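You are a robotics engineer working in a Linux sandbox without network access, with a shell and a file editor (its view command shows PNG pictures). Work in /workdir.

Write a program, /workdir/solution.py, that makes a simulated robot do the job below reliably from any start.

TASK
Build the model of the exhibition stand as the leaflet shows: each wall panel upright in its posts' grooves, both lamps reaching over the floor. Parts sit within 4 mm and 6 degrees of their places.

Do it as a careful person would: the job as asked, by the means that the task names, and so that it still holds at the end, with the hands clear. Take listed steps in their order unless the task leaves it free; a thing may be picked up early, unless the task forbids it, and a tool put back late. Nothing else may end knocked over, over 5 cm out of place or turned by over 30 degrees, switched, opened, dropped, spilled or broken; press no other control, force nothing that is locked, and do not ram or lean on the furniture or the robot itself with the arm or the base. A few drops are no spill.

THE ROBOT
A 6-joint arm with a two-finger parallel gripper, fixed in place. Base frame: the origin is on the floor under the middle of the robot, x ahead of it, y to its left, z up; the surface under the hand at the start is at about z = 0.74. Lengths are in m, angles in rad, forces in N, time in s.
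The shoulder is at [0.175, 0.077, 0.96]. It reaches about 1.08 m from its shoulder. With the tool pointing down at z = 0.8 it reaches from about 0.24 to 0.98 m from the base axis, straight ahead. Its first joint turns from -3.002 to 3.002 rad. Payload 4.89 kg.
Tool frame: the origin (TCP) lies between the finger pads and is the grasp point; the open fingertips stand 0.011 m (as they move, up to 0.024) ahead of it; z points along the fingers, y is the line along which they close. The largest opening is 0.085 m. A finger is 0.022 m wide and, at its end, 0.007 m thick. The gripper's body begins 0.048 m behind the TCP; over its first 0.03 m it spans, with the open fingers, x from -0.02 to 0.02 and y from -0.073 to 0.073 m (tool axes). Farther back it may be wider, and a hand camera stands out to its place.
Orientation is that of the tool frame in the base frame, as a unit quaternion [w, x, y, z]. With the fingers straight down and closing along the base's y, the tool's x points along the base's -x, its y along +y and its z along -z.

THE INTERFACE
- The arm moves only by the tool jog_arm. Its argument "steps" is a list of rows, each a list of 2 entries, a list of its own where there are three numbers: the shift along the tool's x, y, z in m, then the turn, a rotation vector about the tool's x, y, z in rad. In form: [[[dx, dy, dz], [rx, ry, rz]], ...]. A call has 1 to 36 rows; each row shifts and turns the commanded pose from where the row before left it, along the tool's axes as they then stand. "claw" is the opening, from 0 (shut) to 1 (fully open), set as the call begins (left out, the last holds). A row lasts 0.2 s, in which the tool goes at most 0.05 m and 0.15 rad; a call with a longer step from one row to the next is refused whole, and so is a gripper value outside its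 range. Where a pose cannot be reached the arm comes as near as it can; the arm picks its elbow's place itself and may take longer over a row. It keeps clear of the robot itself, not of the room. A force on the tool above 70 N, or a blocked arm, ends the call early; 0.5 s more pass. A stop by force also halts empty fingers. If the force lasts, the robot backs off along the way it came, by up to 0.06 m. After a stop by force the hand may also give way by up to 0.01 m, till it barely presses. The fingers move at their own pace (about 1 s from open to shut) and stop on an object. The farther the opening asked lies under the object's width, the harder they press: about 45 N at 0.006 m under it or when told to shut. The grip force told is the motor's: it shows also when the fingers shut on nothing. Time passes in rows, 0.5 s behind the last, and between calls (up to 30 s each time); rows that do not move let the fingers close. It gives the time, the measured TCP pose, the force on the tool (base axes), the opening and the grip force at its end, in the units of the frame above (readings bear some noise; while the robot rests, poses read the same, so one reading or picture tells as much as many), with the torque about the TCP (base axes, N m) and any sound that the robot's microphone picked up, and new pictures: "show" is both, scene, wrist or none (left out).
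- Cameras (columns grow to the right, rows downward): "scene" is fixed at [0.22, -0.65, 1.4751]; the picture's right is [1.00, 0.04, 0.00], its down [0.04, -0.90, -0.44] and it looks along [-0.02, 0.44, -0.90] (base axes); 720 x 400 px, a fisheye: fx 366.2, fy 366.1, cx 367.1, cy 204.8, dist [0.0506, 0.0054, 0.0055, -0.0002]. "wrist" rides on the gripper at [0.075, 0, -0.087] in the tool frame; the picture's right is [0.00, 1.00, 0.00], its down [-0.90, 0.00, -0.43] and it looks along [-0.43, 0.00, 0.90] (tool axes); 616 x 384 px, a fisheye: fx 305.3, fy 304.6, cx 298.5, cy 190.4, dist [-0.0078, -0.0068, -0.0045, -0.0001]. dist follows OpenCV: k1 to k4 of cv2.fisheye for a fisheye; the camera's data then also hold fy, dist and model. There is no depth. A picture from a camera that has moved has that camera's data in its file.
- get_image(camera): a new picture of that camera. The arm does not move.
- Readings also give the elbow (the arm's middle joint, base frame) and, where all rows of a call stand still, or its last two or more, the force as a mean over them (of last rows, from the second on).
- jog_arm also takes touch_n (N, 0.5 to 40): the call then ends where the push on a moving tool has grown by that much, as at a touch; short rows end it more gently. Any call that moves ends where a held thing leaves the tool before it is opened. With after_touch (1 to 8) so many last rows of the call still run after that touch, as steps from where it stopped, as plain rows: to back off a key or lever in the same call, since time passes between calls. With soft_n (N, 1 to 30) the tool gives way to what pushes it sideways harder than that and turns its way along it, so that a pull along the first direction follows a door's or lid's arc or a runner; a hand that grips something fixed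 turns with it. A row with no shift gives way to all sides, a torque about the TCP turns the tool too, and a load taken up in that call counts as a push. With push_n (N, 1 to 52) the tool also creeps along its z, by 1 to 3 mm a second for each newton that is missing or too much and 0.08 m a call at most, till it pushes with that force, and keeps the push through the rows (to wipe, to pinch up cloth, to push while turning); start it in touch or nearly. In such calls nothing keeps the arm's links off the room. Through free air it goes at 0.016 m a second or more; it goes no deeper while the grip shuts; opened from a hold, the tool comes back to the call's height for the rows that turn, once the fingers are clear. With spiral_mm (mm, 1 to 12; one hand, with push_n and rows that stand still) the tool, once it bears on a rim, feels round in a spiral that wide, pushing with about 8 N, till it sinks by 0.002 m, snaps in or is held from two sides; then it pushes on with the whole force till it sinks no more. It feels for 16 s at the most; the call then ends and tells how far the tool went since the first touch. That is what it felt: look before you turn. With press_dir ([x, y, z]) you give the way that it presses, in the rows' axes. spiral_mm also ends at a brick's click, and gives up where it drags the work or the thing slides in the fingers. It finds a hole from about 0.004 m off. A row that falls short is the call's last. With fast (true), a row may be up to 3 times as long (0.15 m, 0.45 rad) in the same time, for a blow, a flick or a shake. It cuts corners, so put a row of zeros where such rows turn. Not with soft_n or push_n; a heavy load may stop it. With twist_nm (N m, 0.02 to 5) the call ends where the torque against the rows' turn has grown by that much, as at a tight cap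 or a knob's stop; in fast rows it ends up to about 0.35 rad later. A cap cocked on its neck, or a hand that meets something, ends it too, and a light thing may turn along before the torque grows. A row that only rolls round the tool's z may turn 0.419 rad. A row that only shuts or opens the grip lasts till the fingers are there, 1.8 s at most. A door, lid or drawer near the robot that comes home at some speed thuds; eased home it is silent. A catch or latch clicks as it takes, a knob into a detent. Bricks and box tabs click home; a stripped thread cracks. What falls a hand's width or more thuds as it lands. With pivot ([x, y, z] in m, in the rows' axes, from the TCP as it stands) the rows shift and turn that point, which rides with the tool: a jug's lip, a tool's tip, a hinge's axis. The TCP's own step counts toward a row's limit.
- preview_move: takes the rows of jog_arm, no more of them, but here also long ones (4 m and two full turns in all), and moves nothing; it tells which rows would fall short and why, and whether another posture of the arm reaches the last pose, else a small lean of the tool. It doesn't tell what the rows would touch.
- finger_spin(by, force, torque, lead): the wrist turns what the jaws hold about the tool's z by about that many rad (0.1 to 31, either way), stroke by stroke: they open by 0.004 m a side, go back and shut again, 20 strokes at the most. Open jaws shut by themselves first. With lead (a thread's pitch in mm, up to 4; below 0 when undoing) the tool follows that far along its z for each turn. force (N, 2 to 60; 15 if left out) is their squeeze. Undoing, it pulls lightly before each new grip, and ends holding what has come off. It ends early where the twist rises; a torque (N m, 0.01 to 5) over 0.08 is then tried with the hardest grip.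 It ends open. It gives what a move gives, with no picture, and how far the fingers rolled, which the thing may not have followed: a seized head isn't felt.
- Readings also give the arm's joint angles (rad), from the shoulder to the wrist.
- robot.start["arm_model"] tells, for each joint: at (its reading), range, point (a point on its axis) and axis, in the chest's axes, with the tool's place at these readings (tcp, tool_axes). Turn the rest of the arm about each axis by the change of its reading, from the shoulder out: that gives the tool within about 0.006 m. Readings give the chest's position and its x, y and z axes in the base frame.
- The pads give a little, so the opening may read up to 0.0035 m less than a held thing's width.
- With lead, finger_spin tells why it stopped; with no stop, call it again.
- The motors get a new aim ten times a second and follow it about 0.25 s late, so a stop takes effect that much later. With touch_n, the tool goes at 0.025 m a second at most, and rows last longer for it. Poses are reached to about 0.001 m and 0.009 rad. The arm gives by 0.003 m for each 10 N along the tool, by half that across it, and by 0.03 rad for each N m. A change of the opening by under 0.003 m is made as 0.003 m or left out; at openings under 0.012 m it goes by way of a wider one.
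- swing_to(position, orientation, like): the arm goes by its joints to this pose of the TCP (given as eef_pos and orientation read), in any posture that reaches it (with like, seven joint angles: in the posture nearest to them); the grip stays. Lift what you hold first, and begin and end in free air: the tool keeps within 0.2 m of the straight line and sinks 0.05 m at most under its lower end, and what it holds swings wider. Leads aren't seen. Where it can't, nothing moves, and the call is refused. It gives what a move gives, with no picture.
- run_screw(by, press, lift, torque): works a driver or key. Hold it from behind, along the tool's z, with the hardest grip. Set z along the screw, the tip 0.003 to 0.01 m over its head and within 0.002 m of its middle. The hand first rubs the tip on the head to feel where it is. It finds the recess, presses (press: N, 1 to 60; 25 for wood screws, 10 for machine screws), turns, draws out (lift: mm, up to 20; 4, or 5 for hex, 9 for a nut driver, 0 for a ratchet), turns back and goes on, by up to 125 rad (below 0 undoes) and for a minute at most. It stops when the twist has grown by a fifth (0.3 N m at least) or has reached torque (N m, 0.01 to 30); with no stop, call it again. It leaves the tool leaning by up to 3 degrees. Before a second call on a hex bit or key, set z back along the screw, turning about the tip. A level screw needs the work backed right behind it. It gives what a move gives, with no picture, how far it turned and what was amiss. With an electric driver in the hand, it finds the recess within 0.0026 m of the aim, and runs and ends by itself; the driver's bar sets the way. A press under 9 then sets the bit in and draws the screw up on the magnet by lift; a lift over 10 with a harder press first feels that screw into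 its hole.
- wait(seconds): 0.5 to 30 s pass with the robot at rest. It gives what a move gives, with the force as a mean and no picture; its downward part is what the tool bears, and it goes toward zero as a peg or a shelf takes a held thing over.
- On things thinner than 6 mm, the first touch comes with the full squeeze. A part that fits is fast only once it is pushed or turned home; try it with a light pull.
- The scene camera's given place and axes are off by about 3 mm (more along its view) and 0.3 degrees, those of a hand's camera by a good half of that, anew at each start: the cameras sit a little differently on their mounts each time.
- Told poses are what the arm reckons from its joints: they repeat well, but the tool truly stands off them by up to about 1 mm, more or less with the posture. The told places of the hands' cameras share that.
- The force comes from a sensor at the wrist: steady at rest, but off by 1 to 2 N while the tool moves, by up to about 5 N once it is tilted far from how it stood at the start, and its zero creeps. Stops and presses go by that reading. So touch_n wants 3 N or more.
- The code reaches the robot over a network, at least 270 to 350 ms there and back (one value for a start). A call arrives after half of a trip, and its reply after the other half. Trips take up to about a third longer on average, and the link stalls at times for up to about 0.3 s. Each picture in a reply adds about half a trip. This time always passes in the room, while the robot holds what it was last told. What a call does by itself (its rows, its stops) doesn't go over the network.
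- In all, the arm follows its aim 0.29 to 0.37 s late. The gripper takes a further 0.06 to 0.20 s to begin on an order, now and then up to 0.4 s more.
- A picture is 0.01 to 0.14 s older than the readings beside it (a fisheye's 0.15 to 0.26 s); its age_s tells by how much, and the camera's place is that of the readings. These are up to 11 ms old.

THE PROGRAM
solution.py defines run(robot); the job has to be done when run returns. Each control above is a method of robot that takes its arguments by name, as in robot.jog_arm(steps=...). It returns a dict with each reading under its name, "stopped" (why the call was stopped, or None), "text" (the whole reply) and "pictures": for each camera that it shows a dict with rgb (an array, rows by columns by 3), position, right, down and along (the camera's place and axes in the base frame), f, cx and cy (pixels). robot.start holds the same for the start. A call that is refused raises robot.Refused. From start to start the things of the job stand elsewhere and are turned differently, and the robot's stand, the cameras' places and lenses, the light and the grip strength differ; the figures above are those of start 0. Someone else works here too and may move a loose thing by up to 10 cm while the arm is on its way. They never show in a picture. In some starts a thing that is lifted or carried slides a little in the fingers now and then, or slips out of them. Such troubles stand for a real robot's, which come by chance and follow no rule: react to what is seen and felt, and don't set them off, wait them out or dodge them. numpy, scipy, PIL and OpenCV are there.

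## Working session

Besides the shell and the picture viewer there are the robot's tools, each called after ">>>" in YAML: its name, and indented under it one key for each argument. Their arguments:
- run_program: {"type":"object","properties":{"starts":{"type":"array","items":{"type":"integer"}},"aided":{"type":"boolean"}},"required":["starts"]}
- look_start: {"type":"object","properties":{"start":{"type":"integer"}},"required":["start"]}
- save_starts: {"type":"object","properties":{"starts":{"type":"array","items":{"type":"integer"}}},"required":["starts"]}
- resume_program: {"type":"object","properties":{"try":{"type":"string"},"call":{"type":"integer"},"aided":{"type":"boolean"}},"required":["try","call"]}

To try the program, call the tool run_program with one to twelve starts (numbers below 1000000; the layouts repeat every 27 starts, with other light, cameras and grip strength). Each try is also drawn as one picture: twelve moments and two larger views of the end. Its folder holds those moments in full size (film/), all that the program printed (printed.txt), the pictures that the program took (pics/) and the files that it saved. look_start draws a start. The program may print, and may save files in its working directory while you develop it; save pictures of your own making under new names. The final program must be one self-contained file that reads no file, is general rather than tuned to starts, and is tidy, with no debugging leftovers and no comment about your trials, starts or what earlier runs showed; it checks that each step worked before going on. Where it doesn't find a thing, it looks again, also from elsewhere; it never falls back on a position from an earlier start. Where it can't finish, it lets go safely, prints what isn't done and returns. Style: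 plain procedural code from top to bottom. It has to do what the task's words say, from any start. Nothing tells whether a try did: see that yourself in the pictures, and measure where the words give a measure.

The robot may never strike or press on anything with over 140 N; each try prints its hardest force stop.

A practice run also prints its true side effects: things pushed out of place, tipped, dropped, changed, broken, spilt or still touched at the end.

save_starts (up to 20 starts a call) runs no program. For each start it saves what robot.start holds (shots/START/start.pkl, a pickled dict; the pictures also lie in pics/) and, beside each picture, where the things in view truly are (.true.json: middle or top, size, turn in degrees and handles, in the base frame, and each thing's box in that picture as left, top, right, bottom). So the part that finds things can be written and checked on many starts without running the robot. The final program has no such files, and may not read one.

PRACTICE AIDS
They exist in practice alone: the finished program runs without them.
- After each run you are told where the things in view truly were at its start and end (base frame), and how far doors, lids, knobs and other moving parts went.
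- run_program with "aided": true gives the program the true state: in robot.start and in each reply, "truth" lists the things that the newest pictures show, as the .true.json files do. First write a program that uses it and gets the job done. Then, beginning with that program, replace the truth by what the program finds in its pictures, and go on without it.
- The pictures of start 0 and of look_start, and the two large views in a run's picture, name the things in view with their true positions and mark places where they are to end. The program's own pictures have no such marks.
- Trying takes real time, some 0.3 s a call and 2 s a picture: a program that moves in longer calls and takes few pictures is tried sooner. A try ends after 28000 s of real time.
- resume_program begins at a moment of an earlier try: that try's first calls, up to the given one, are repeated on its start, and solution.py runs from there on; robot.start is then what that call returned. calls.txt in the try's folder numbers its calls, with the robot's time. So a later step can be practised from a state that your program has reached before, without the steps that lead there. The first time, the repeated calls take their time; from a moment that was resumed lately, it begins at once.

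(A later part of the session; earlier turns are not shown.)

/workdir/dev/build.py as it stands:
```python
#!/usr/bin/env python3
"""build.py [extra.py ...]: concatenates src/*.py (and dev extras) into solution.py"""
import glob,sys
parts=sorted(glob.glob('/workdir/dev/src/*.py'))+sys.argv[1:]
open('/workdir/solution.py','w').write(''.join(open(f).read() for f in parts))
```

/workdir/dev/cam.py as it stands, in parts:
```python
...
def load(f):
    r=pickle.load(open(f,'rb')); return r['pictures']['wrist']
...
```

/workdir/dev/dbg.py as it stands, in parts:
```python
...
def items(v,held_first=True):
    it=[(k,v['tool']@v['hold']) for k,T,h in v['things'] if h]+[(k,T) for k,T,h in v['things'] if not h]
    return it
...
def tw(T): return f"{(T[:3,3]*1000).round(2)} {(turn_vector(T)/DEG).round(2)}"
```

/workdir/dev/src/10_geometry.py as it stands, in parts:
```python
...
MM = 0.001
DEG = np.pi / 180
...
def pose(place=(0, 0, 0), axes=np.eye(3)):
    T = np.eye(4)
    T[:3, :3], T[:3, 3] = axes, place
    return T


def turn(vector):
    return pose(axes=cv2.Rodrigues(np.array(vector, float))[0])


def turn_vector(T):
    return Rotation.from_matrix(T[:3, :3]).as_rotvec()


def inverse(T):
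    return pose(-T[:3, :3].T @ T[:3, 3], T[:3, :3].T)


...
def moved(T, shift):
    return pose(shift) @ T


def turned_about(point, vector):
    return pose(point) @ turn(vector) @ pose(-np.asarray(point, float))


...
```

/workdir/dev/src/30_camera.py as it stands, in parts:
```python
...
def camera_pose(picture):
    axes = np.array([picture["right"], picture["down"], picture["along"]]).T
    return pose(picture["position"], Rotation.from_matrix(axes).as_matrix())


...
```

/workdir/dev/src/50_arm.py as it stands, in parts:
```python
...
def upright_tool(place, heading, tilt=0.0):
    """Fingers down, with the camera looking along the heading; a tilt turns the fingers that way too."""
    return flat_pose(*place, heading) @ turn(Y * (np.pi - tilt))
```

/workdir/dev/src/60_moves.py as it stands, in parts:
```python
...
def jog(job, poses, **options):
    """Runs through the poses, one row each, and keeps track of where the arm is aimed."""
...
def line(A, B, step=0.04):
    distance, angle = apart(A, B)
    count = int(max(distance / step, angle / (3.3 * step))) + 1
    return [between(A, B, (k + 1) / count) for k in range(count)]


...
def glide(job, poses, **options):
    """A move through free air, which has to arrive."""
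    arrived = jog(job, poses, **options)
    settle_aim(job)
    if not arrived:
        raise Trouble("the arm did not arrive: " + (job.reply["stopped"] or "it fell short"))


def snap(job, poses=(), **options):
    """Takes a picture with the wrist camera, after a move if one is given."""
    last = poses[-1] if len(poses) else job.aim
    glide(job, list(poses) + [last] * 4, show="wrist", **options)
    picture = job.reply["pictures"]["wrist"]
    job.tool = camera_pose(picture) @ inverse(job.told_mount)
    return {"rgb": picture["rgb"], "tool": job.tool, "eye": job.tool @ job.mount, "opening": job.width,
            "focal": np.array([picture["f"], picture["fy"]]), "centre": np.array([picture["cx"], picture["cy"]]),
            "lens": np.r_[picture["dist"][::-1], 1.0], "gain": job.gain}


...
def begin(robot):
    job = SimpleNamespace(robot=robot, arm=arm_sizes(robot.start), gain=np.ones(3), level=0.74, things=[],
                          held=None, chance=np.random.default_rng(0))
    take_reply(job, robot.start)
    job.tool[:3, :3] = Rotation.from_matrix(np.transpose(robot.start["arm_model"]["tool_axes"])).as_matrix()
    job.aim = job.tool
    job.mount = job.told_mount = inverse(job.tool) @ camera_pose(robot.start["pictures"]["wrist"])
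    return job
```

```bash
cd /workdir/dev; cat > t21.py <<'EOF'
from dbg import *
a=np.arctan2(0.43,0.9)
for run in ('017_start1','017_start28','015_start1'):
    print(run); D=[];W=[];Ms=[];Cs=[];Ts=[]
    for f in sorted(glob.glob(f'/workdir/runs/{run}/v/*.pkl')):
        v=pickle.load(open(f,'rb'))
        if 'reply' not in v: continue
        r=v['reply']
        w,x,y,z=r['orientation']; Tr=pose(r['eef_pos'],Rotation.from_quat([x,y,z,w]).as_matrix())
        Cs.append(v['cam']);Ts.append(Tr)
    if not Cs: continue
    from scipy.optimize import least_squares
    M0=inverse(Ts[0])@Cs[0]
    def res(p):
        M=M0@pose(p[:3]*MM)@turn(p[3:6]*DEG); out=[]
        for C,T in zip(Cs,Ts):
            Rt=(turn(p[9:12]*DEG)@C@inverse(M))[:3,:3]
            out+=[*( (C[:3,3]-Rt@M[:3,3]-T[:3,3])/MM-p[6:9]),*(turn_vector(pose(axes=Rt@T[:3,:3].T))/DEG*3)]
        return np.array(out)
    s=least_squares(res,np.zeros(12)); p=s.x
    M=M0@pose(p[:3]*MM)@turn(p[3:6]*DEG)
    print('mount',tw(M),'base off',p[6:9].round(2),'base rot',p[9:].round(3)); R=s.fun.reshape(-1,6); R[:,3:]/=3
    print(R.std(0)); print(R.round(2)); print(M[:3,:3])
EOF
python3 t21.py; python3 - <<'EOF'
import pickle
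st=pickle.load(open('/workdir/shots/0/start.pkl','rb'))
print({k:v for k,v in st.items() if k not in('pictures',)})
print({k:v for k,v in st['pictures']['wrist'].items() if k!='rgb'})
EOF
```

```text
017_start1
mount [ 75.02   0.01 -87.07] [-20.   -19.97  88.36] base off [-0.8   0.25 -0.33] base rot [ 0.03  -0.014  0.008]
[0.1257 0.1323 0.1634 0.0494 0.0416 0.0451]
[[ 0.07 -0.13 -0.01 -0.03 -0.01  0.06]
 [-0.18  0.05  0.05  0.02 -0.04 -0.07]
 [-0.07 -0.02  0.14  0.   -0.   -0.09]
 [ 0.14 -0.1  -0.14 -0.08 -0.09  0.07]
 [ 0.08  0.01  0.14 -0.01 -0.04  0.05]
 [-0.15  0.2  -0.19 -0.05  0.05  0.  ]
 [-0.01  0.05  0.09  0.01  0.03 -0.01]
 [ 0.02  0.08  0.09 -0.    0.06 -0.08]
 [ 0.3  -0.1  -0.34 -0.05 -0.05 -0.01]
 [-0.12  0.15  0.2   0.1   0.01 -0.  ]
 [ 0.06 -0.18 -0.22  0.1   0.06  0.02]
 [ 0.04  0.22  0.09 -0.02  0.    0.01]
 [-0.16 -0.25 -0.16  0.03  0.01  0.04]
 [-0.07 -0.09  0.01 -0.06 -0.01  0.01]
 [-0.09  0.13 -0.02  0.03 -0.01  0.01]
 [ 0.13  0.    0.27  0.03 -0.06  0.04]]
[[ 0.0003 -0.9027 -0.4303]
 [ 1.      0.0002  0.0004]
 [-0.0003 -0.4303  0.9027]]
017_start28
mount [ 75.12  -0.07 -87.52] [-19.98 -19.97  88.37] base off [ 0.07 -0.83 -0.78] base rot [0.145 0.043 0.012]
[0.1302 0.1933 0.1236 0.0435 0.0494 0.0419]
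[[ 0.02 -0.25  0.17  0.07  0.04  0.01]
 [ 0.06 -0.08  0.15  0.    0.09  0.  ]
 [ 0.11  0.37  0.02  0.02 -0.08 -0.05]
 [ 0.11 -0.18 -0.05 -0.    0.02 -0.04]
 [ 0.01  0.46 -0.04  0.    0.04 -0.05]
 [ 0.04  0.03 -0.14 -0.03  0.02 -0.07]
 [-0.3  -0.12  0.09  0.   -0.03  0.01]
 [ 0.22  0.13  0.03  0.   -0.04 -0.01]
 [ 0.08 -0.24 -0.3  -0.06 -0.06  0.08]
 [-0.16  0.07  0.07 -0.01  0.03  0.01]
 [-0.18 -0.02 -0.01  0.07 -0.07  0.01]
 [ 0.11 -0.17  0.07 -0.05  0.    0.03]
 [ 0.07 -0.09 -0.12 -0.09 -0.05  0.03]
 [ 0.02  0.11 -0.08 -0.02  0.02 -0.01]
 [-0.08 -0.04  0.19  0.06  0.04  0.08]
 [-0.11  0.03 -0.05  0.    0.04 -0.03]]
[[ 0.0001 -0.9028 -0.4301]
 [ 1.      0.0001  0.0002]
 [-0.0001 -0.4301  0.9028]]
015_start1
{'stopped': None, 'text': 'time_s: 0.0\neef_pos: [0.396, -0.2611, 0.999]\norientation: [0.001, 0.0, 1.0, 0.0]\ncontact_force: [0.0, 0.0, 0.0]\nft_torque: [0.0, 0.0, 0.0]\ngrip_width: 0.0853\nfinger_force: 0.1\njoint angles: [-0.981, -0.148, 0.0, 2.082, 1.936, 1.571, -0.983]\nelbow: [0.0309, 0.0559, 1.3801]\nchest position: [0.0, 0.0, 0.96]\nchest axes: [[1.0, 0.0002, 0.0], [-0.0002, 1.0, 0.0], [0.0, 0.0, 1.0]]', 'time_s': 0.0, 'eef_pos': [0.396, -0.2611, 0.999], 'orientation': [0.001, 0.0, 1.0, 0.0], 'contact_force': [0.0, 0.0, 0.0], 'ft_torque': [0.0, 0.0, 0.0], 'grip_width': 0.0853, 'finger_force': 0.1, 'joint angles': [-0.981, -0.148, 0.0, 2.082, 1.936, 1.571, -0.983], 'elbow': [0.0309, 0.0559, 1.3801], 'chest position': [0.0, 0.0, 0.96], 'chest axes': [[1.0, 0.0002, 0.0], [-0.0002, 1.0, 0.0], [0.0, 0.0, 1.0]], 'arm_model': {'at': [-0.98157, -0.14818, 0.0, 2.08253, 1.9354, 1.5701, -0.9821], 'range': [[-2.96706, 2.96706], [-1.65806, 1.95477], [0.0, 0.0], [0.03491, 2.86234], [-1.15192, 4.76475], [-2.96706, 2.96706], [-3.05433, 3.05433]], 'point': [[0.06, 0.0, 0.0],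 [0.1747, 0.0767, 0.0], [0.1747, 0.0767, 0.0], [0.0309, 0.0561, 0.4203], [0.2346, -0.2485, 0.281], [0.3401, -0.1779, 0.281], [0.3958, -0.2611, 0.1811]], 'axis': [[0.0, 0.0, 1.0], [0.8313, 0.5558, 0.0], [0.0, 0.0, 0.0], [0.8313, 0.5558, 0.0], [-0.8313, -0.5558, 0.0], [-0.5558, 0.8313, -0.0011], [0.0011, -0.0006, -1.0]], 'slides': [False, False, False, False, False, False, False], 'tcp': [0.396, -0.2612, 0.039], 'tool_axes': [[-1.0, -0.0006, -0.0011], [-0.0006, 1.0, -0.0006], [0.0011, -0.0006, -1.0]]}}
{'position': array([ 0.3217, -0.2612,  1.0856]), 'right': array([-0.0016,  1.    , -0.0024]), 'down': array([0.9022, 0.0025, 0.4313]), 'along': array([ 0.4313, -0.0015, -0.9022]), 'f': 305.3, 'cx': 298.5, 'cy': 190.4, 'fy': 304.6, 'dist': array([-0.0078, -0.0068, -0.0045, -0.0001]), 'model': 'fisheye', 'age_s': 0.26}
```

```bash
cd /workdir/dev; cat x_q.py; cat ../runs/014_start0/printed.txt | head -90; grep -l spiral *.py ../runs/*/solution.py 2>/dev/null; ls ../runs/014_start0
```

```text
def run(robot):
    np.set_printoptions(suppress=True, linewidth=200)
    job = begin(robot)
    T0 = upright_tool((0.45, -0.35, 1.0), -0.6, 0.2)
    glide(job, line(job.aim, T0))
    def rep(tag):
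        print(tag, ((job.aim[:3,3]-T0[:3,3])*1e3).round(2), ((job.tool[:3,3]-T0[:3,3])*1e3).round(2), (turn_vector(job.aim@inverse(T0))/DEG).round(2), (turn_vector(job.tool@inverse(T0))/DEG).round(2))
    rep('0')
    for k in range(1, 13):
        jog(job, [moved(T0, X*k*0.25*MM)]); rep('x')
    for k in range(1, 9):
        jog(job, [moved(T0, X*3*MM - Z*k*0.5*MM)]); rep('z')
    for k in range(1, 11):
        jog(job, [turned_about(T0[:3,3], Z*k*0.15*DEG)@T0]); rep('rz')
    for k in range(1, 11):
        jog(job, [turned_about(T0[:3,3], X*k*0.15*DEG)@T0]); rep('rx')
    for k in range(4):
        jog(job, [job.aim]); rep('same')
    for k in range(3):
        jog(job, [moved(T0, Z*0.01), T0]); rep('back')
    for b in (-1.5, -1.9):
        S = inverse(job.aim) @ upright_tool(polar(job, 0.7, b, 1.0), b)
        r = robot.preview_move(steps=[[S[:3,3].tolist(), turn_vector(S).tolist()]])
        print(r)
0 [0. 0. 0.] [ 0.1 -0.4  0.3] [-0.  0.  0.] [ 0.33  0.07 -0.07]
x [0.25 0.   0.  ] [-0.1 -0.1  0.4] [0. 0. 0.] [0.21 0.1  0.03]
x [0.5 0.  0. ] [1.  0.1 0.1] [0. 0. 0.] [0.21 0.1  0.03]
x [0.75 0.   0.  ] [1.  0.1 0.1] [0. 0. 0.] [0.21 0.1  0.03]
x [1. 0. 0.] [1.  0.1 0. ] [0. 0. 0.] [0.21 0.1  0.03]
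x [1.25 0.   0.  ] [1.  0.1 0. ] [0. 0. 0.] [0.21 0.1  0.03]
x [1.5 0.  0. ] [1.  0.1 0. ] [0. 0. 0.] [0.21 0.1  0.03]
x [1.75 0.   0.  ] [ 1.8 -0.1  0.2] [0. 0. 0.] [0.21 0.1  0.03]
x [2. 0. 0.] [1.8 0.  0.2] [0. 0. 0.] [0.21 0.1  0.03]
x [2.25 0.   0.  ] [1.8 0.  0.2] [0. 0. 0.] [0.21 0.1  0.03]
x [2.5 0.  0. ] [1.8 0.  0.2] [0. 0. 0.] [0.21 0.1  0.03]
x [2.75 0.   0.  ] [ 3.  -1.   0.2] [0. 0. 0.] [0.21 0.1  0.03]
x [3. 0. 0.] [ 2.8 -0.9  0.3] [0. 0. 0.] [0.21 0.1  0.03]
z [ 3.   0.  -0.5] [ 2.8 -0.9  0.3] [0. 0. 0.] [0.21 0.1  0.03]
z [ 3.  0. -1.] [ 2.7 -0.7 -0.9] [0. 0. 0.] [0.21 0.1  0.03]
z [ 3.   0.  -1.5] [ 2.7 -0.7 -0.9] [0. 0. 0.] [0.21 0.1  0.03]
z [ 3.  0. -2.] [ 2.7 -0.7 -1.8] [0. 0. 0.] [0.21 0.1  0.03]
z [ 3.   0.  -2.5] [ 2.7 -0.7 -1.7] [0. 0. 0.] [0.21 0.1  0.03]
z [ 3.  0. -3.] [ 2.6 -0.7 -2.7] [0. 0. 0.] [0.21 0.1  0.03]
z [ 3.   0.  -3.5] [ 2.6 -0.7 -2.7] [0. 0. 0.] [0.21 0.1  0.03]
z [ 3.  0. -4.] [ 2.7 -0.7 -3.7] [0. 0. 0.] [0.21 0.1  0.03]
rz [0. 0. 0.] [-0.7 -0.7  0.5] [-0.    0.    0.15] [0.21 0.1  0.03]
rz [0. 0. 0.] [-0.7 -0.7  0.5] [0.  0.  0.3] [0.21 0.1  0.03]
rz [0. 0. 0.] [-0.7 -0.7  0.5] [0.   0.   0.45] [0.14 0.02 0.5 ]
rz [0. 0. 0.] [-0.7 -0.7  0.5] [ 0.  -0.   0.6] [0.14 0.02 0.5 ]
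rz [0. 0. 0.] [-0.7 -0.7  0.5] [0.   0.   0.75] [0.14 0.02 0.5 ]
rz [0. 0. 0.] [-0.7 -0.7  0.5] [0.  0.  0.9] [0.21 0.01 0.98]
rz [0. 0. 0.] [-0.7 -0.7  0.5] [-0.    0.    1.05] [0.21 0.01 0.98]
rz [0. 0. 0.] [-0.7 -0.7  0.5] [0.  0.  1.2] [0.21 0.01 0.98]
rz [0. 0. 0.] [-0.7 -0.7  0.5] [0.   0.   1.35] [0.17 0.03 1.45]
rz [0. 0. 0.] [-0.7 -0.7  0.5] [ 0.  -0.   1.5] [0.17 0.03 1.45]
rx [0. 0. 0.] [-0.7 -0.7  0.5] [ 0.15 -0.    0.  ] [ 0.22  0.09 -0.11]
rx [0. 0. 0.] [-0.7 -0.7  0.5] [0.3 0.  0. ] [ 0.22  0.09 -0.11]
rx [0. 0. 0.] [-0.7 -0.7  0.5] [ 0.45 -0.   -0.  ] [ 0.22  0.09 -0.11]
rx [0. 0. 0.] [-0.7 -0.8  0.6] [ 0.6 -0.   0. ] [ 0.7   0.06 -0.18]
rx [0. 0. 0.] [-0.7 -0.8  0.6] [ 0.75 -0.    0.  ] [ 0.7   0.06 -0.18]
rx [0. 0. 0.] [-0.7 -0.8  0.6] [0.9 0.  0. ] [ 0.7   0.06 -0.18]
rx [0. 0. 0.] [-0.7 -0.8  0.6] [ 1.05 -0.    0.  ] [ 0.7   0.06 -0.18]
rx [0. 0. 0.] [-0.7 -0.9  0.6] [ 1.2  0.  -0. ] [ 1.28  0.01 -0.09]
rx [0. 0. 0.] [-0.7 -0.9  0.6] [ 1.35 -0.   -0.  ] [ 1.2   0.14 -0.14]
rx [0. 0. 0.] [-0.7 -0.9  0.6] [ 1.5 -0.  -0. ] [ 1.2   0.14 -0.14]
same [0. 0. 0.] [-0.7 -0.9  0.6] [ 1.5 -0.  -0. ] [ 1.2   0.14 -0.14]
same [0. 0. 0.] [-0.7 -0.9  0.6] [ 1.5 -0.  -0. ] [ 1.2   0.14 -0.14]
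same [0. 0. 0.] [-0.7 -0.9  0.6] [ 1.5 -0.  -0. ] [ 1.2   0.14 -0.14]
same [0. 0. 0.] [-0.7 -0.9  0.6] [ 1.5 -0.  -0. ] [ 1.2   0.14 -0.14]
back [0. 0. 0.] [-0.8 -0.5  0.2] [0. 0. 0.] [0.07 0.03 0.02]
back [0. 0. 0.] [-0.8 -0.6  0.2] [0. 0. 0.] [-0.03  0.05 -0.13]
back [0. 0. 0.] [-0.7 -0.6  0.9] [0. 0. 0.] [-0.03  0.05 -0.13]
{'stopped': None, 'text': 'every row is in reach', 'every row is in reach': '', 'truth': [{'name': 'model floor', 'centre': [0.42, -0.409, 0.754], 'size': [0.32, 0.23, 0.028], 'yaw': -149.0, 'tilt': 0, 'foot_top_z': [0.74, 0.768]}, {'name': 'grooved post', 'centre': [0.237, -0.562, 0.821], 'size': [0.016, 0.016, 0.154], 'yaw': -135.0, 'tilt': 0, 'foot_top_z': [0.744, 0.898]}, {'name': 'grooved post', 'centre': [0.202, -0.597, 0.821], 'size': [0.016, 0.016, 0.154], 'yaw': -135.0, 'tilt': 0, 'foot_top_z': [0.744, 0.898]}, {'name': 'grooved post', 'centre': [0.272, -0.597, 0.821], 'size': [0.016, 0.016, 0.154], 'yaw': -135.0, 'tilt': 0, 'foot_top_z': [0.744, 0.898]}, {'name': 'grooved post', 'centre': [0.237, -0.633, 0.821], 'size': [0.016, 0.016, 0.154], 'yaw': -135.0, 'tilt': 0, 'foot_top_z': [0.744, 0.898]}, {'name': 'grooved post', 'centre': [0.308, -0.633, 0.821], 'size': [0.016, 0.016, 0.154], 'yaw': -135.0, 'tilt': 0, 'foot_top_z': [0.744, 0.898]}, {'name': 'grooved post', 'centre': [0.272, -0.668, 0.821], 'size': [0.016, 0.016, 0.154], 'yaw': -135.0, 'tilt': 0, 'foot_top_z': [0.744, 0.898]}, {'name': 'white wall panel', 'centre': [0.553, -0.1, 0.804], 'size': [0.083, 0.003, 0.12], 'yaw': -135.0, 'tilt': 2, 'foot_top_z': [0.744, 0.864]}, {'name': 'orange wall panel', 'centre': [0.595, -0.143, 0.804], 'size': [0.083, 0.003, 0.12], 'yaw': -135.0, 'tilt': 2, 'foot_top_z': [0.744, 0.864]}, {'name': 'teal wall panel', 'centre': [0.638, -0.185, 0.804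], 'size': [0.083, 0.003, 0.12], 'yaw': -135.0, 'tilt': 2, 'foot_top_z': [0.744, 0.864]}, {'name': 'purple wall panel', 'centre': [0.678, -0.225, 0.804], 'size': [0.175, 0.003, 0.12], 'yaw': -135.0, 'tilt': 2, 'foot_top_z': [0.744, 0.864]}, {'name': 'model counter', 'centre': [0.052, -0.652, 0.766], 'size': [0.064, 0.028, 0.053], 'yaw': 25.0, 'tilt': 0, 'foot_top_z': [0.74, 0.793]}, {'name': 'model plinth', 'centre': [0.391, -0.717, 0.765], 'size': [0.022, 0.022, 0.051], 'yaw': 29.0, 'tilt': 0, 'foot_top_z': [0.74, 0.791]}, {'name': 'model tower', 'centre': [0.181, -0.492, 0.778], 'size': [0.028, 0.028, 0.076], 'yaw': 121.0, 'tilt': 0, 'foot_top_z': [0.74, 0.816]}, {'name': 'model table', 'centre': [0.216, -0.75, 0.769], 'size': [0.034, 0.034, 0.058], 'yaw': 48.0, 'tilt': 0, 'foot_top_z': [0.74, 0.798]}, {'name': 'fascia beam', 'centre': [0.231, -0.306, 0.751], 'size': [0.299, 0.023, 0.022], 'yaw': -131.0, 'tilt': 0, 'foot_top_z': [0.74, 0.762]}], 'pictures': {}}
{'stopped': None, 'text': "would fall short: row 1 (row 1: the arm would meet the robot's body; short by 0.16 m and 0.297 rad; no clear posture reaches the last pose from here; it does with the tool turned by [0.175, 0.489, 0.0] rad about the base axes)", 'would fall short': "row 1 (row 1: the arm would meet the robot's body; short by 0.16 m and 0.297 rad; no clear posture reaches the last pose from here; it does with the tool turned by [0.175, 0.489, 0.0] rad about the base axes)", 'truth': [{'name': 'model floor', 'centre': [0.42, -0.409, 0.754], 'size': [0.32, 0.23, 0.028], 'yaw': -149.0, 'tilt': 0, 'foot_top_z': [0.74, 0.768]}, {'name': 'grooved post', 'centre': [0.237, -0.562, 0.821], 'size': [0.016, 0.016, 0.154], 'yaw': -135.0, 'tilt': 0, 'foot_top_z': [0.744, 0.898]}, {'name': 'grooved post', 'centre': [0.202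, -0.597, 0.821], 'size': [0.016, 0.016, 0.154], 'yaw': -135.0, 'tilt': 0, 'foot_top_z': [0.744, 0.898]}, {'name': 'grooved post', 'centre': [0.272, -0.597, 0.821], 'size': [0.016, 0.016, 0.154], 'yaw': -135.0, 'tilt': 0, 'foot_top_z': [0.744, 0.898]}, {'name': 'grooved post', 'centre': [0.237, -0.633, 0.821], 'size': [0.016, 0.016, 0.154], 'yaw': -135.0, 'tilt': 0, 'foot_top_z': [0.744, 0.898]}, {'name': 'grooved post', 'centre': [0.308, -0.633, 0.821], 'size': [0.016, 0.016, 0.154], 'yaw': -135.0, 'tilt': 0, 'foot_top_z': [0.744, 0.898]}, {'name': 'grooved post', 'centre': [0.272, -0.668, 0.821], 'size': [0.016, 0.016, 0.154], 'yaw': -135.0, 'tilt': 0, 'foot_top_z': [0.744, 0.898]}, {'name': 'white wall panel', 'centre': [0.553, -0.1, 0.804], 'size': [0.083, 0.003, 0.12], 'yaw': -135.0, 'tilt': 2, 'foot_top_z': [0.744, 0.864]}, {'name': 'orange wall panel', 'centre': [0.595, -0.143, 0.804], 'size': [0.083, 0.003, 0.12], 'yaw': -135.0, 'tilt': 2, 'foot_top_z': [0.744, 0.864]}, {'name': 'teal wall panel', 'centre': [0.638, -0.185, 0.804], 'size': [0.083, 0.003, 0.12], 'yaw': -135.0, 'tilt': 2, 'foot_top_z': [0.744, 0.864]}, {'name': 'purple wall panel', 'centre': [0.678, -0.225, 0.804], 'size': [0.175, 0.003, 0.12], 'yaw': -135.0, 'tilt': 2, 'foot_top_z': [0.744, 0.864]}, {'name': 'model counter', 'centre': [0.052, -0.652, 0.766], 'size': [0.064, 0.028, 0.053], 'yaw': 25.0, 'tilt': 0, 'foot_top_z': [0.74, 0.793]}, {'name': 'model plinth', 'centre': [0.391, -0.717, 0.765], 'size': [0.022, 0.022, 0.051], 'yaw': 29.0, 'tilt': 0, 'foot_top_z': [0.74, 0.791]}, {'name': 'model tower', 'centre': [0.181, -0.492, 0.778], 'size': [0.028, 0.028, 0.076], 'yaw': 121.0, 'tilt': 0, 'foot_top_z': [0.74, 0.816]}, {'name': 'model table', 'centre': [0.216, -0.75, 0.769], 'size': [0.034, 0.034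, 0.058], 'yaw': 48.0, 'tilt': 0, 'foot_top_z': [0.74, 0.798]}, {'name': 'fascia beam', 'centre': [0.231, -0.306, 0.751], 'size': [0.299, 0.023, 0.022], 'yaw': -131.0, 'tilt': 0, 'foot_top_z': [0.74, 0.762]}], 'pictures': {}}
../runs/009_start0/solution.py
../runs/010_start0/solution.py
calls.txt
film
film.png
pics
printed.txt
solution.py
```

```bash
cd /workdir/runs; for r in 009_start0 010_start0; do echo == $r; grep -n -B3 -A8 spiral $r/solution.py | cut -c1-200 | head -60; cut -c1-330 $r/printed.txt | head -60; done
```

```text
== 009_start0
69-        snap(f'i{k}')
70-        shift([0,0,zt+0.003-S.p[2]],2)
71-    go(F(0.1405,-0.090,zt+0.002),R2)
72:    r=jog([[Z,Z]]*3,push_n=10,spiral_mm=5); print(r['text']); print(np.round(FR.T@(S.p-F(0.138,-0.092,zt))*1e3,1)); snap('j0')
73-    show('open',jog([[Z,Z]],claw=0.4)); snap('j1')
74-    shift([0,0,0.06],3); snap('j2')
down [0.2377, -0.5635, 0.8803] [0.1, 0.0, 0.4] [-0.01, 0.0, 0.02] 0.0344 0.1 None 3.9
grip [0.2378, -0.5633, 0.8804] [0.3, 0.3, 0.4] [0.0, -0.02, 0.04] 0.016 44.7 None 6.2
lift [0.2378, -0.5634, 0.93] [0.5, 0.0, -0.3] [-0.01, 0.07, -0.01] 0.016 44.6 None 8.8
0 0 at [-0.6  0.2 -6.6] [0.2, 0.5, -0.4] [-0.03, -0.06, 0.03] None
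1 0 at [ 0.8  0.5 -6.2] [0.3, 0.1, -0.5] [0.0, 0.02, 0.02] None
2 0 at [3.  0.2 0.4] [0.4, 0.0, 0.9] [0.02, 0.03, 0.01] stopped in row 3: the force on the tool changed by as much as was asked; the commanded pose now lies on the row's line, as far along as the tool got
-1 0 at [-1.1 -0.7  0.5] [0.5, 0.3, 0.9] [-0.07, 0.05, 0.02] stopped in row 3: the force on the tool changed by as much as was asked; the commanded pose now lies on the row's line, as far along as the tool got
-2 0 at [-2.   0.1  0.6] [0.4, 0.3, 0.3] [-0.05, 0.06, 0.03] stopped in row 3: the force on the tool changed by as much as was asked; the commanded pose now lies on the row's line, as far along as the tool got
0 1 at [-0.3  1.2 -6.6] [0.3, 0.3, -0.1] [-0.03, 0.03, 0.01] None
0 2 at [0.1 1.9 0.6] [0.8, -0.1, 0.4] [-0.01, 0.09, 0.01] stopped in row 3: the force on the tool changed by as much as was asked; the commanded pose now lies on the row's line, as far along as the tool got
0 -1 at [ 0.7 -1.2  0.2] [0.4, 0.0, 0.1] [0.01, 0.05, 0.02] stopped in row 3: the force on the tool changed by as much as was asked; the commanded pose now lies on the row's line, as far along as the tool got
0 -2 at [ 0.1 -1.9  0.3] [-0.2, 0.4, 0.7] [-0.03, -0.06, 0.01] stopped in row 3: the force on the tool changed by as much as was asked; the commanded pose now lies on the row's line, as far along as the tool got
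1 1 at [ 0.7  0.8 -6.8] [0.5, 1.5, -0.2] [0.19, 0.06, 0.04] None
-1 -1 at [-0.9 -0.6  0.2] [0.6, -0.1, -0.2] [-0.02, 0.07, 0.0] stopped in row 3: the force on the tool changed by as much as was asked; the commanded pose now lies on the row's line, as far along as the tool got
1 -1 at [ 1.1 -0.4  0.6] [0.7, 0.2, -0.3] [-0.08, 0.04, -0.01] stopped in row 3: the force on the tool changed by as much as was asked; the commanded pose now lies on the row's line, as far along as the tool got
-1 1 at [-0.3  1.2 -6.9] [0.1, -0.1, -0.1] [-0.02, 0.13, 0.02] None
time_s: 96.7
eef_pos: [0.2567, -0.4036, 0.8821]
orientation: [-0.001, 0.491, 0.871, -0.002]
contact_force: [0.3, 0.2, 1.2]
mean force: [0.33, 0.42, 5.52]
ft_torque: [-0.04, -0.02, 0.01]
grip_width: 0.016
finger_force: 44.7
joint angles: [-1.417, 0.082, 0.0, 2.213, 2.295, 1.576, -0.391]
elbow: [0.072, -0.0332, 1.384]
joints allow a turn about the tool's z of: [3.316, -2.618]
the tool went since the first touch: [0.0021, 0.0023, -0.0222]
chest position: [0.0, 0.0, 0.96]
chest axes: [[1.0, 0.0, 0.0], [0.0, 1.0, 0.0], [0.0, 0.0, 1.0]]
stopped in row 3: it sank and bears again, or is held from two sides; the commanded pose is now the measured one
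[ -1.2   1.5 -21.9]
open [0.2567, -0.4036, 0.8822] [0.5, 0.2, 0.3] [-0.02, 0.05, 0.01] 0.034 0.0 None 98.8
== 010_start0
63-        go(q+z*0.004,D(yaw2)); snap(tag+'3')
64-        r=shift([0,0,-0.008],3,touch_n=4); show(tag+' touch',r); print('   ',np.round(FR.T@(S.p-q)*1e3,1))
65-        if r['stopped']:
66:            show(tag+' spiral',jog([[Z,Z]]*3,push_n=push,spiral_mm=5)); print('   ',np.round(FR.T@(S.p-q)*1e3,1))
67-        show(tag+' home',shift([0,0,q[2]-depth-0.004-S.p[2]],6,touch_n=8)); print('   ',np.round(FR.T@(S.p-q)*1e3,1)); snap(tag+'4')
68-        jog([[Z,Z]],claw=claw); shift([0,0,0.06],3); snap(tag+'5')
69-    E=np.array([0.0006,-0.0011,0]); y=-148.76
70-    job('tower',np.array([0.181,-0.492,0.810])+E,121-270,0.55,F(0.085+0.0015,0.035,0.768+0.07),y,0.008,high=0.95)
71-    job('table',np.array([0.216,-0.75,0.800])+E,-170,0.65,F(-0.045,-0.035+0.0015,0.768+0.06),y,0.008,high=1.0)
72-    for k,(a,b,c,d) in enumerate([(0.2303,0.5665,-0.046,0.092),(0.2803,0.5665,0.046,0.092),(0.2303,0.6165,-0.138,-0.092),(0.2803,0.6165,0.138,-0.092)]):
73-        job(f'post{k}',P(a,b,0.88),-135,0.4,F(c,d,0.904),y,0.022)
74-    job('panel',P(-0.3202,0.461,0.856),-135-90,0.3,F(0.001,0.092+0.0015,0.900+0.112),y-90,0.132)
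tower grip [0.1821, -0.4937, 0.8105] [-0.2, 0.3, 0.6] [-0.07, -0.01, 0.01] 0.028 44.6  12.1 None []
tower touch [0.366, -0.484, 0.8373] [1.2, 0.0, -0.7] [0.07, 0.0, -0.03] 0.028 44.8 stopped in row 3: the force on the tool changed by as much as was asked; the commanded pos 22.9 None []
    [-1.5 -0.1 -0.7]
tower spiral [0.3651, -0.483, 0.8331] [9.9, -0.6, 6.3] [0.02, -0.37, -1.04] 0.028 44.7  40.9 [-0.0011, 0.0015, 0.0005] []
    [-1.2 -1.4 -4.9]
tower home [0.365, -0.4833, 0.8331] [0.7, 0.5, 0.8] [-0.01, -0.01, -0.06] 0.028 44.6 stopped in row 5: the force on the tool changed by as much as was asked; the commanded pos 42.7 None []
    [-1.  -1.2 -4.9]
table grip [0.2168, -0.7513, 0.7996] [0.5, 0.5, 1.0] [-0.07, 0.03, 0.01] 0.0336 44.3  59.5 None []
table touch [0.4418, -0.359, 0.8274] [0.4, 0.4, 0.3] [-0.03, 0.01, 0.01] 0.0336 45.4 stopped in row 3: the force on the tool changed by as much as was asked; the commanded pos 71.7 None []
    [ 0.4  0.8 -0.6]
table spiral [0.4414, -0.3554, 0.8215] [0.4, -0.1, 0.8] [0.03, 0.06, 0.01] 0.0336 44.9 stopped in row 3: it sank and bears again, or is held from two sides; the commanded pose i 78.8 [-0.0001, 0.0038, -0.0059] []
    [-1.1 -2.4 -6.5]
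table home [0.4414, -0.3556, 0.8215] [0.5, -0.1, 0.2] [0.02, 0.03, 0.0] 0.0336 44.8 stopped in row 6: the force on the tool changed by as much as was asked; the commanded pos 80.8 None []
    [-1.  -2.3 -6.5]
post0 grip [0.2374, -0.563, 0.8798] [0.1, -0.4, -0.2] [0.02, 0.04, 0.0] 0.016 45.0  97.9 None []
post0 touch [0.5079, -0.465, 0.9001] [0.4, 0.0, -0.7] [-0.02, 0.05, 0.02] 0.016 44.6  109.2 None []
    [-0.1  0.2 -3.9]
post0 home [0.5078, -0.4646, 0.8817] [0.8, -0.4, 0.7] [-0.1, 0.12, 0.04] 0.016 45.1 stopped in row 6: the force on the tool changed by as much as was asked; the commanded pos 111.7 None []
    [ -0.3  -0.1 -22.3]
post1 grip [0.2033, -0.5994, 0.8805] [0.3, 0.4, 0.7] [-0.05, 0.04, 0.01] 0.016 44.7  129.7 None []
post1 touch [0.4287, -0.512, 0.9046] [0.6, -0.1, 0.4] [0.02, 0.09, 0.0] 0.016 45.4 stopped in row 3: the force on the tool changed by as much as was asked; the commanded pos 139.9 None []
    [-0.1 -0.6  0.6]
post1 spiral [0.4237, -0.514, 0.904] [7.2, -0.3, 7.1] [0.04, -0.76, 0.03] 0.016 45.0  157.5 [-0.0048, -0.0018, -0.0006] []
    [ 5.3 -1.5  0. ]
post1 home [0.4237, -0.5138, 0.9041] [1.4, 0.7, 1.0] [0.03, -0.05, 0.0] 0.016 45.0 stopped in row 3: the force on the tool changed by as much as was asked; the commanded pos 158.9 None []
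    [ 5.2 -1.7  0.1]
post2 grip [0.2731, -0.5988, 0.8802] [0.5, -0.2, -0.1] [-0.02, 0.08, 0.02] 0.016 45.0  175.2 None []
post2 touch [0.4908, -0.2597, 0.9005] [1.3, 0.2, -0.5] [0.07, -0.09, 0.03] 0.016 44.7  185.8 None []
    [-0.  -0.2 -3.5]
post2 home [0.4914, -0.2596, 0.8821] [0.5, 0.0, 1.1] [0.04, 0.01, 0.01] 0.016 44.4 stopped in row 6: the force on the tool changed by as much as was asked; the commanded pos 188.3 None []
    [ -0.6   0.1 -21.9]
post3 grip [0.238, -0.6341, 0.8798] [0.4, 0.2, -0.3] [-0.01, 0.05, 0.01] 0.016 44.6  205.7 None []
post3 touch [0.2549, -0.4035, 0.8999] [1.9, 0.1, -0.2] [0.05, -0.15, 0.0] 0.016 44.4  216.8 None []
    [ 0.3  0.5 -4.1]
post3 home [0.2549, -0.4037, 0.8818] [1.0, -0.5, 0.6] [0.08, 0.08, 0.01] 0.016 45.0 stopped in row 6: the force on the tool changed by as much as was asked; the commanded pos 219.3 None []
    [  0.4   0.6 -22.2]
panel grip [0.552, -0.0997, 0.8562] [-0.6, 1.0, -0.1] [0.12, 0.16, 0.01] 0.0028 39.5  236.9 None []
panel touch [0.4683, -0.4902, 1.008] [0.5, 0.0, -0.4] [0.02, 0.08, 0.02] 0.0028 39.6  248.3 None []
    [-0.2 -0.2 -4. ]
panel home [0.4683, -0.4906, 0.899] [0.0, 1.1, 1.0] [0.08, 0.23, 0.07] 0.0028 38.9 stopped in row 6: the force on the tool changed by as much as was asked; the commanded pos 254.1 None []
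    [-0.00e+00  1.00e-01 -1.13e+02]
lamp grip [0.0405, -0.7745, 0.7682] [0.9, 0.6, 0.3] [-0.1, 0.11, 0.02] 0.0224 44.9  273.3 None []
lamp touch [0.4289, -0.514, 0.924] [0.6, 0.2, -0.5] [-0.02, 0.08, 0.02] 0.0224 44.7  286.7 None []
    [-0.2 -0.3 -4. ]
lamp home [0.4287, -0.5139, 0.9122] [0.3, -0.1, -0.2] [0.03, 0.05, 0.0] 0.0224 44.7  288.9 None []
    [ -0.1  -0.5 -15.8]
beam grip [0.2325, -0.3072, 0.7676] [0.6, 0.0, -0.1] [0.01, 0.09, -0.01] 0.0099 44.4  305.9 None []
beam touch [0.3731, -0.3332, 0.9236] [1.0, -0.3, -0.2] [0.08, 0.13, 0.02] 0.0099 44.8  316.1 None []
    [-0.2  0.1 -4.4]
beam home [0.3732, -0.333, 0.917] [1.0, 0.4, 0.5] [0.02, 0.17, 0.03] 0.0099 44.9 stopped in row 6: the force on the tool changed by as much as was asked; the commanded pos 318.4 None []
    [ -0.4   0.  -11. ]
```

```bash
cd /workdir/runs; grep -v STOPPED 015_start1/printed.txt | cut -c1-170 | head -150
```

```text
[2]   best floor 0.75 [504.7 551.8 738.5] yaw -45.4 tilt [-0.1  0.1]
[10]   best floor 0.61 [505.9 553.5 739.1] yaw -45.4 tilt [-0.2  0.1]
[18]   calibrate 15 [503.5 555.6 739.6] yaw -45.4 tilt [ 0. -0.] [ 1.65  0.13 -0.14] [0.01 0.17 0.06]
[18]   best leaflet 0.6 [541.5 713.2 740.6] yaw -46.8 tilt [ 0.1 -0. ]
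[18]   best post rack 0.58 [720.6 431.8 738.9] yaw -45.0 tilt [0. 0.]
[18]   best panel rack 0.14 [261.9 784.3 739.6] yaw -135.1 tilt [ 0. -0.]
[18]   best beam 0.52 [372.6 463.1 739. ] yaw -50.5 tilt [0. 0.]
[18]   best counter 0.62 [587.7 319.6 739.6] yaw -140.4 tilt [-0. -0.]
[18]   best tower 0.59 [581.1 241.2 738.4] yaw -143.5 tilt [-0.1 -0. ]
[18]   best table 0.54 [807.8 201.8 739.4] yaw 82.8 tilt [-0.1 -0. ]
[18]   best plinth 0.52 [770.2 335.1 738.3] yaw -177.3 tilt [-0. -0.]
[18]   best lamp 0.48 [879.6 464.6 739.2] yaw -38.2 tilt [-0. -0.]
[18]   best lamp 0.48 [879.6 464.6 739.2] yaw -38.2 tilt [-0. -0.]
[26]   best panel rack 0.23 [253.5 792.8 739.9] yaw -135.0 tilt [ 0.3 -0.3]
[26] ===== plinth 103 s
[27]   plan (0.1, '[ 0.    0.   43.87] [127.28 127.28  -0.  ]', 0.04)
[28]   judge plinth 0.59 [ 0.46 -0.71  0.71] [-0.07  0.33  1.56]
[32]   took 22.1 [-0.   -0.63  0.32] [ 0.07 -0.    0.  ]
[35]   hold 0.65 [1.4  0.41 0.07] [-0.03  0.11  0.02]
[35]   seat 0.96 [ 0.2  -0.   -0.16] [-0.03 -0.01 -0.03]
[43]   steer 7 [-0.21 -0.4  -0.69] [-0.51  0.03  0.04]
[44]   POKE plinth False [-0.14 -0.33  4.61] [-0.51  0.03  0.04] [-1.0, 0.0, -0.6]
[46]   hold 0.59 [ 0.05  0.04 -0.06] [ 0.03 -0.04  0.  ]
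[46]   seat 0.91 [-0.06  0.07  0.02] [-0.04 -0.    0.01]
[47]   steer 0 [-0.17  0.19 -0.31] [0.02 0.19 0.02]
[48]   POKE plinth True [-0.24 -0.16 -0.61] [0.02 0.19 0.02] [-0.9, -0.7, 3.8]
[50]   seat 0.98 [-0.04  0.14 -0.15] [0.02 0.04 0.02]
[50]   judge plinth 0.41 [-0.05  0.35  0.28] [0.62 0.19 0.56]
[50] ===== tower 136 s
[51]   plan (0.3, '[-0.    0.   67.51] [  0. 180.   0.]', 0.046)
[53]   judge tower 0.49 [0.12 0.2  0.74] [-0.06  0.23  0.14]
[57]   took 27.9 [0.32 0.   0.77] [ 0.   -0.11  0.  ]
[61]   hold 0.67 [1.07 0.55 0.8 ] [-0.01  0.13  0.02]
[61]   seat 0.88 [0.4  0.19 0.09] [ 0.02 -0.03  0.05]
[74]   steer 12 [-0.55 -0.79 -0.14] [ 0.16  0.46 -0.05]
[75]   POKE tower True [-0.07 -0.77 -1.44] [ 0.12  0.36 -0.05] [-0.4, 0.7, -0.2]
[77]   seat 0.9 [-0.29 -0.27 -0.04] [ 0.03 -0.02 -0.03]
[77]   judge tower 0.54 [ 0.51 -0.1   0.45] [ 0.03 -0.57  0.06]
[77] ===== table 172 s
[78]   plan (0.1, '[-0.    0.   58.95] [  0. 180.   0.]', 0.052)
[79]   judge table 0.59 [0.58 0.24 0.08] [ 0.2  -0.07  0.24]
[83]   took 33.2 [0.31 0.   0.62] [0.   0.06 0.  ]
[86]   hold 0.75 [1.16 0.41 0.78] [ 0.05 -0.31 -0.  ]
[86]   seat 0.94 [0.3  0.36 0.13] [ 0.01 -0.04 -0.01]
[92]   steer 5 [ 0.03  0.07 -0.75] [0.06 0.37 0.13]
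[93]   POKE table False [-0.18 -0.29  3.75] [0.06 0.37 0.13] [-0.4, 0.4, -1.4]
[95]   hold 0.72 [0.01 0.06 0.02] [ 0.04 -0.02  0.  ]
[95]   seat 0.95 [ 0.08 -0.21  0.07] [ 0.01 -0.05 -0.01]
[97]   steer 1 [0.02 0.25 0.28] [0.24 0.01 0.13]
[98]   POKE table False [-0.11 -0.17  3.78] [0.24 0.01 0.13] [-0.1, 0.4, 0.2]
[100]   hold 0.73 [-0.01  0.02 -0.01] [0.06 0.05 0.  ]
[100]   seat 0.95 [-0.38 -0.04  0.19] [ 0.03 -0.01  0.01]
[105]   steer 4 [0.28 0.31 0.26] [0.16 0.02 0.12]
[106]   POKE table True [ 0.28 -0.11 -0.94] [0.16 0.02 0.12] [-0.9, 0.5, 2.3]
[108]   seat 0.85 [0.05 0.15 0.18] [ 0.01 -0.05  0.01]
[108]   judge table 0.58 [ 0.66  0.26 -0.7 ] [-0.06 -0.12 -0.61]
[108] ===== counter 210 s
[109]   plan (0.2, '[ 0.   -0.   58.47] [-180.    0.    0.]', 0.046)
[110]   judge counter 0.69 [ 0.23 -0.15 -0.07] [-0.03  0.01 -0.06]
[114]   took 27.5 [-0.55  0.   -0.12] [0.  0.2 0. ]
[117]   hold 0.86 [0.11 0.48 0.73] [ 0.11  0.42 -0.06]
[117]   seat 0.87 [-0.37 -0.07  0.18] [-0.01  0.04 -0.07]
[121]   steer 3 [ 0.17  0.12 -0.31] [ 0.1   0.1  -0.19]
[122]   POKE counter True [ 0.07 -0.34 -0.91] [ 0.14 -0.01  0.07] [-1.0, 0.3, 0.0]
[124]   seat 0.97 [0.26 0.12 0.14] [0.02 0.03 0.02]
[124]   judge counter 0.55 [-0.17  0.08 -0.59] [0.03 0.08 0.24]
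[124] ===== post 232 s
[125]   plan (1.8, '[ -0.   -0.  145.1] [-127.28  127.28    0.  ]', 0.033)
[126]   judge post 0.31 [ 0.42 -0.41  0.05] [-0.19 -0.23 -0.3 ]
[130]   took 16.0 [0.   0.12 0.54] [-0.15  0.    0.  ]
[133]   hold 0.77 [0.57 0.62 0.59] [ 0.06 -0.06 -0.02]
[133]   seat 0.91 [-0.19 -0.15 -0.13] [ 0.01 -0.01  0.1 ]
[139]   steer 5 [ 0.4  -0.13 -0.34] [-0.41  0.07 -0.14]
[142]   POKE post True [ 0.33 -0.48 -1.14] [-0.41  0.07 -0.14] [-2.0, 0.3, 2.8]
[144]   seat 0.9 [ 0.08 -0.34 -0.31] [ 0.05 -0.02  0.05]
[144]   judge post 0.28 [ 0.02 -0.15 -0.11] [-0.2   0.02 -0.76]
[144] ===== post 262 s
[145]   plan (0.0, '[ -0.   -0.  145.1] [-127.28  127.28    0.  ]', 0.033)
[146]   judge post 0.34 [-0.02  0.14  0.06] [ 0.08 -0.04 -0.19]
[150]   took 16.0 [0.   0.86 0.76] [ 0.07 -0.    0.  ]
[153]   hold 0.8 [ 1.03  0.64 -0.13] [ 0.26  0.1  -0.  ]
[153]   seat 0.88 [ 0.08 -0.12 -0.14] [ 0.03 -0.   -0.08]
[158]   steer 4 [-0.36 -0.33  0.22] [ 0.16  0.27 -0.13]
[161]   POKE post True [ 0.07 -0.64 -0.58] [ 0.18  0.01 -0.17] [0.1, -0.4, 3.0]
[163]   seat 0.91 [-0.09  0.38 -0.21] [ 0.03 -0.   -0.03]
[163]   judge post 0.3 [-0.06 -0.42  0.45] [-0.03 -0.05 -0.14]
[163] ===== post 294 s
[164]   plan (1.8, '[ -0.   -0.  145.1] [-127.28  127.28    0.  ]', 0.033)
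[165]   judge post 0.32 [-0.09 -0.81  0.24] [-0.24  0.   -0.33]
[169]   took 16.0 [0.   0.83 0.48] [ 0.09 -0.    0.  ]
[172]   hold 0.8 [0.94 0.59 0.2 ] [ 0.29 -0.23 -0.02]
[172]   seat 0.77 [ 0.25 -0.54  0.5 ] [-0.08 -0.04 -0.1 ]
[181]   steer 8 [ 0.1  -0.16 -0.13] [-0.28 -0.1   0.13]
[182]   POKE post False [ 0.34 -0.36 19.68] [-0.43 -0.16  0.13] [-0.6, 0.4, -0.7]
[184]   hold 0.78 [ 0.18  0.02 -0.19] [ 0.04  0.07 -0.02]
[184]   seat 0.9 [ 0.31 -0.5   0.9 ] [-0.14 -0.04 -0.23]
[196]   steer 11 [-0.25 -0.16 -0.23] [ 0.69 -0.16 -0.24]
[199]   POKE post True [ 0.24  0.06 -1.13] [ 0.69 -0.16 -0.24] [-0.7, 1.2, 3.1]
[201]   seat 0.76 [-0.49  0.58  0.38] [-0.06 -0.01  0.25]
[201]   judge post 0.33 [-0.29 -0.5  -0.  ] [-0.09  0.07  0.48]
[201] ===== post 347 s
[202]   plan (0.1, '[ -0.    0.  145.1] [  0. 180.   0.]', 0.033)
[203]   judge post 0.51 [0.51 1.1  0.04] [ 0.45 -0.08  0.19]
[207]   took 16.0 [0.09 0.   1.31] [0.   0.09 0.  ]
[210]   hold 0.83 [ 0.87  0.59 -0.24] [0.21 0.12 0.02]
[210]   seat 0.86 [ 0.24 -0.05 -0.02] [0.02 0.   0.08]
[212]   steer 1 [-0.16  0.11 -0.65] [-0.27  0.11 -0.16]
[215]   POKE post True [-0.21 -0.34 -0.45] [-0.42  0.05 -0.16] [-0.4, 0.2, 5.5]
[217]   seat 0.87 [0.02 0.04 0.16] [ 0.01  0.02 -0.03]
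[217]   judge post 0.31 [-0.21  0.18  0.58] [ 0.05 -0.07 -0.03]
[217] ===== post 378 s
[218]   plan (0.1, '[ -0.   -0.  145.1] [-127.28  127.28    0.  ]', 0.033)
[219]   judge post 0.33 [ 0.09 -0.4  -0.09] [-0.15 -0.11 -0.13]
[223]   took 16.0 [0.   0.44 0.95] [ 0.2 -0.   0. ]
[226]   hold 0.72 [0.79 0.56 0.07] [ 0.45 -0.08  0.02]
[226]   seat 0.88 [ 0.18 -0.12  0.04] [0.05 0.02 0.04]
[229]   steer 2 [ 0.01 -0.28 -0.37] [ 0.04 -0.63  0.34]
[232]   POKE post True [ 0.65 -0.63 -0.77] [ 0.04 -0.64  0.23] [0.3, 0.2, 4.5]
[234]   seat 0.89 [-0.29  0.2   0.02] [ 0.01  0.   -0.02]
[234]   judge post 0.3 [ 0.64 -0.12 -0.06] [-0.02 -0.25 -0.11]
[234] ===== post 410 s
[235]   plan (0.1, '[ -0.    0.  145.1] [  0. 180.   0.]', 0.033)
[236]   judge post 0.32 [-0.05  1.06  0.35] [ 0.43 -0.   -0.03]
[240]   took 16.0 [0.41 0.   0.83] [0.   0.22 0.  ]
[243]   hold 0.7 [ 0.41  0.55 -0.2 ] [0.14 0.02 0.01]
[243]   seat 0.85 [-0.25 -0.24  0.74] [-0.03  0.    0.02]
[247]   steer 3 [ 0.17 -0.18 -0.43] [-0.13 -0.13 -0.02]
[250]   POKE post True [ 0.03 -0.46 -0.93] [-0.13 -0.13 -0.02] [-1.0, 0.7, 4.3]
[252]   seat 0.83 [-0.18 -0.06  0.41] [-0.01 -0.02 -0.03]
[252]   judge post 0.48 [-0.14 -0.52 -0.35] [-0.26  0.09 -0.3 ]
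[252] ===== teal panel 445 s
[253]   plan (0.3, '[  0.    -0.   106.07] [-180.    0.    0.]', 0.021)
[254]   judge teal panel 0.25 [-1.43 -0.49  0.2 ] [-0.7   0.02  0.74]
[257]   best teal panel 0.38 [291.4 816.6 743.2] yaw 135.1 tilt [0. 0.]
[257]   TROUBLE in build_in the teal panel had moved
[257] ===== teal panel 456 s
[258]   plan (0.7, '[  0.    -0.   106.07] [-180.    0.    0.]', 0.021)
[259]   judge teal panel 0.24 [-0.16 -0.29  0.01] [0.11 0.07 0.21]
[262]   best teal panel 0.41 [291.6 816.6 743.1] yaw 135.1 tilt [0. 0.]
[262]   TROUBLE in build_in the teal panel had moved
[262] ===== teal panel 467 s
[263]   plan (0.7, '[  0.    -0.   106.07] [-180.    0.    0.]', 0.021)
[264]   judge teal panel 0.26 [ 0.04 -0.39  0.14] [ 0.02  0.01 -0.18]
[268]   took 2.7 [-0.06  0.    0.64] [0.   0.06 0.  ]
[271]   hold 0.81 [2.09 0.5  1.27] [-0.1   0.79  0.05]
[271]   seat 0.93 [-0.31  0.07  0.09] [ 0.01 -0.01 -0.03]
[272]   steer 0 [-0.19  0.2  -0.12] [-0.17  0.01 -0.05]
[275]   POKE teal panel False [ -0.68   0.94 122.86] [ 0.21  0.29 -0.05] [-1.2, 1.1, -0.5]
[277]   hold 0.42 [ 2.11 -0.1   0.6 ] [0.06 1.26 0.05]
[277]   seat 0.94 [0.35 0.27 0.16] [ 0.02 -0.01 -0.08]
```

```bash
cd /workdir/dev; python3 - <<'EOF'
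import re
s=open('src/60_moves.py').read()
s=s.replace('''    job.tool = camera_pose(picture) @ inverse(job.told_mount)\n''','')
s=s.replace("job.mount = job.told_mount = inverse","job.mount = inverse")
open('src/60_moves.py','w').write(s)
EOF
cat > x_q2.py <<'EOF'

def run(robot):
    import pickle
    job = begin(robot)
    T0 = upright_tool((0.5, -0.3, 1.0), -0.6, 0.1)
    glide(job, line(job.aim, T0))
    rng = np.random.default_rng(1); log = []
    for phase in range(4):
        for k in range(60):
            sh = rng.normal(0, 1.5, 3) * MM; ro = rng.normal(0, 0.7, 3) * DEG * (phase % 2)
            if phase < 2: T = moved(turned_about(T0[:3, 3], ro) @ T0, sh); rows = [T]
            elif phase == 2: T = moved(job.tool, np.round(sh / MM) * MM); rows = [T]
            else:
                T = moved(turned_about(T0[:3, 3], ro) @ T0, sh); rows = [moved(T, rng.normal(0, 6, 3) * MM), T]
            jog(job, rows); log.append((phase, T, job.tool.copy(), job.reply['joint angles']))
    pickle.dump((T0, log), open('q.pkl', 'wb'))
EOF
python3 build.py x_q2.py
```

```text
(no output)
```

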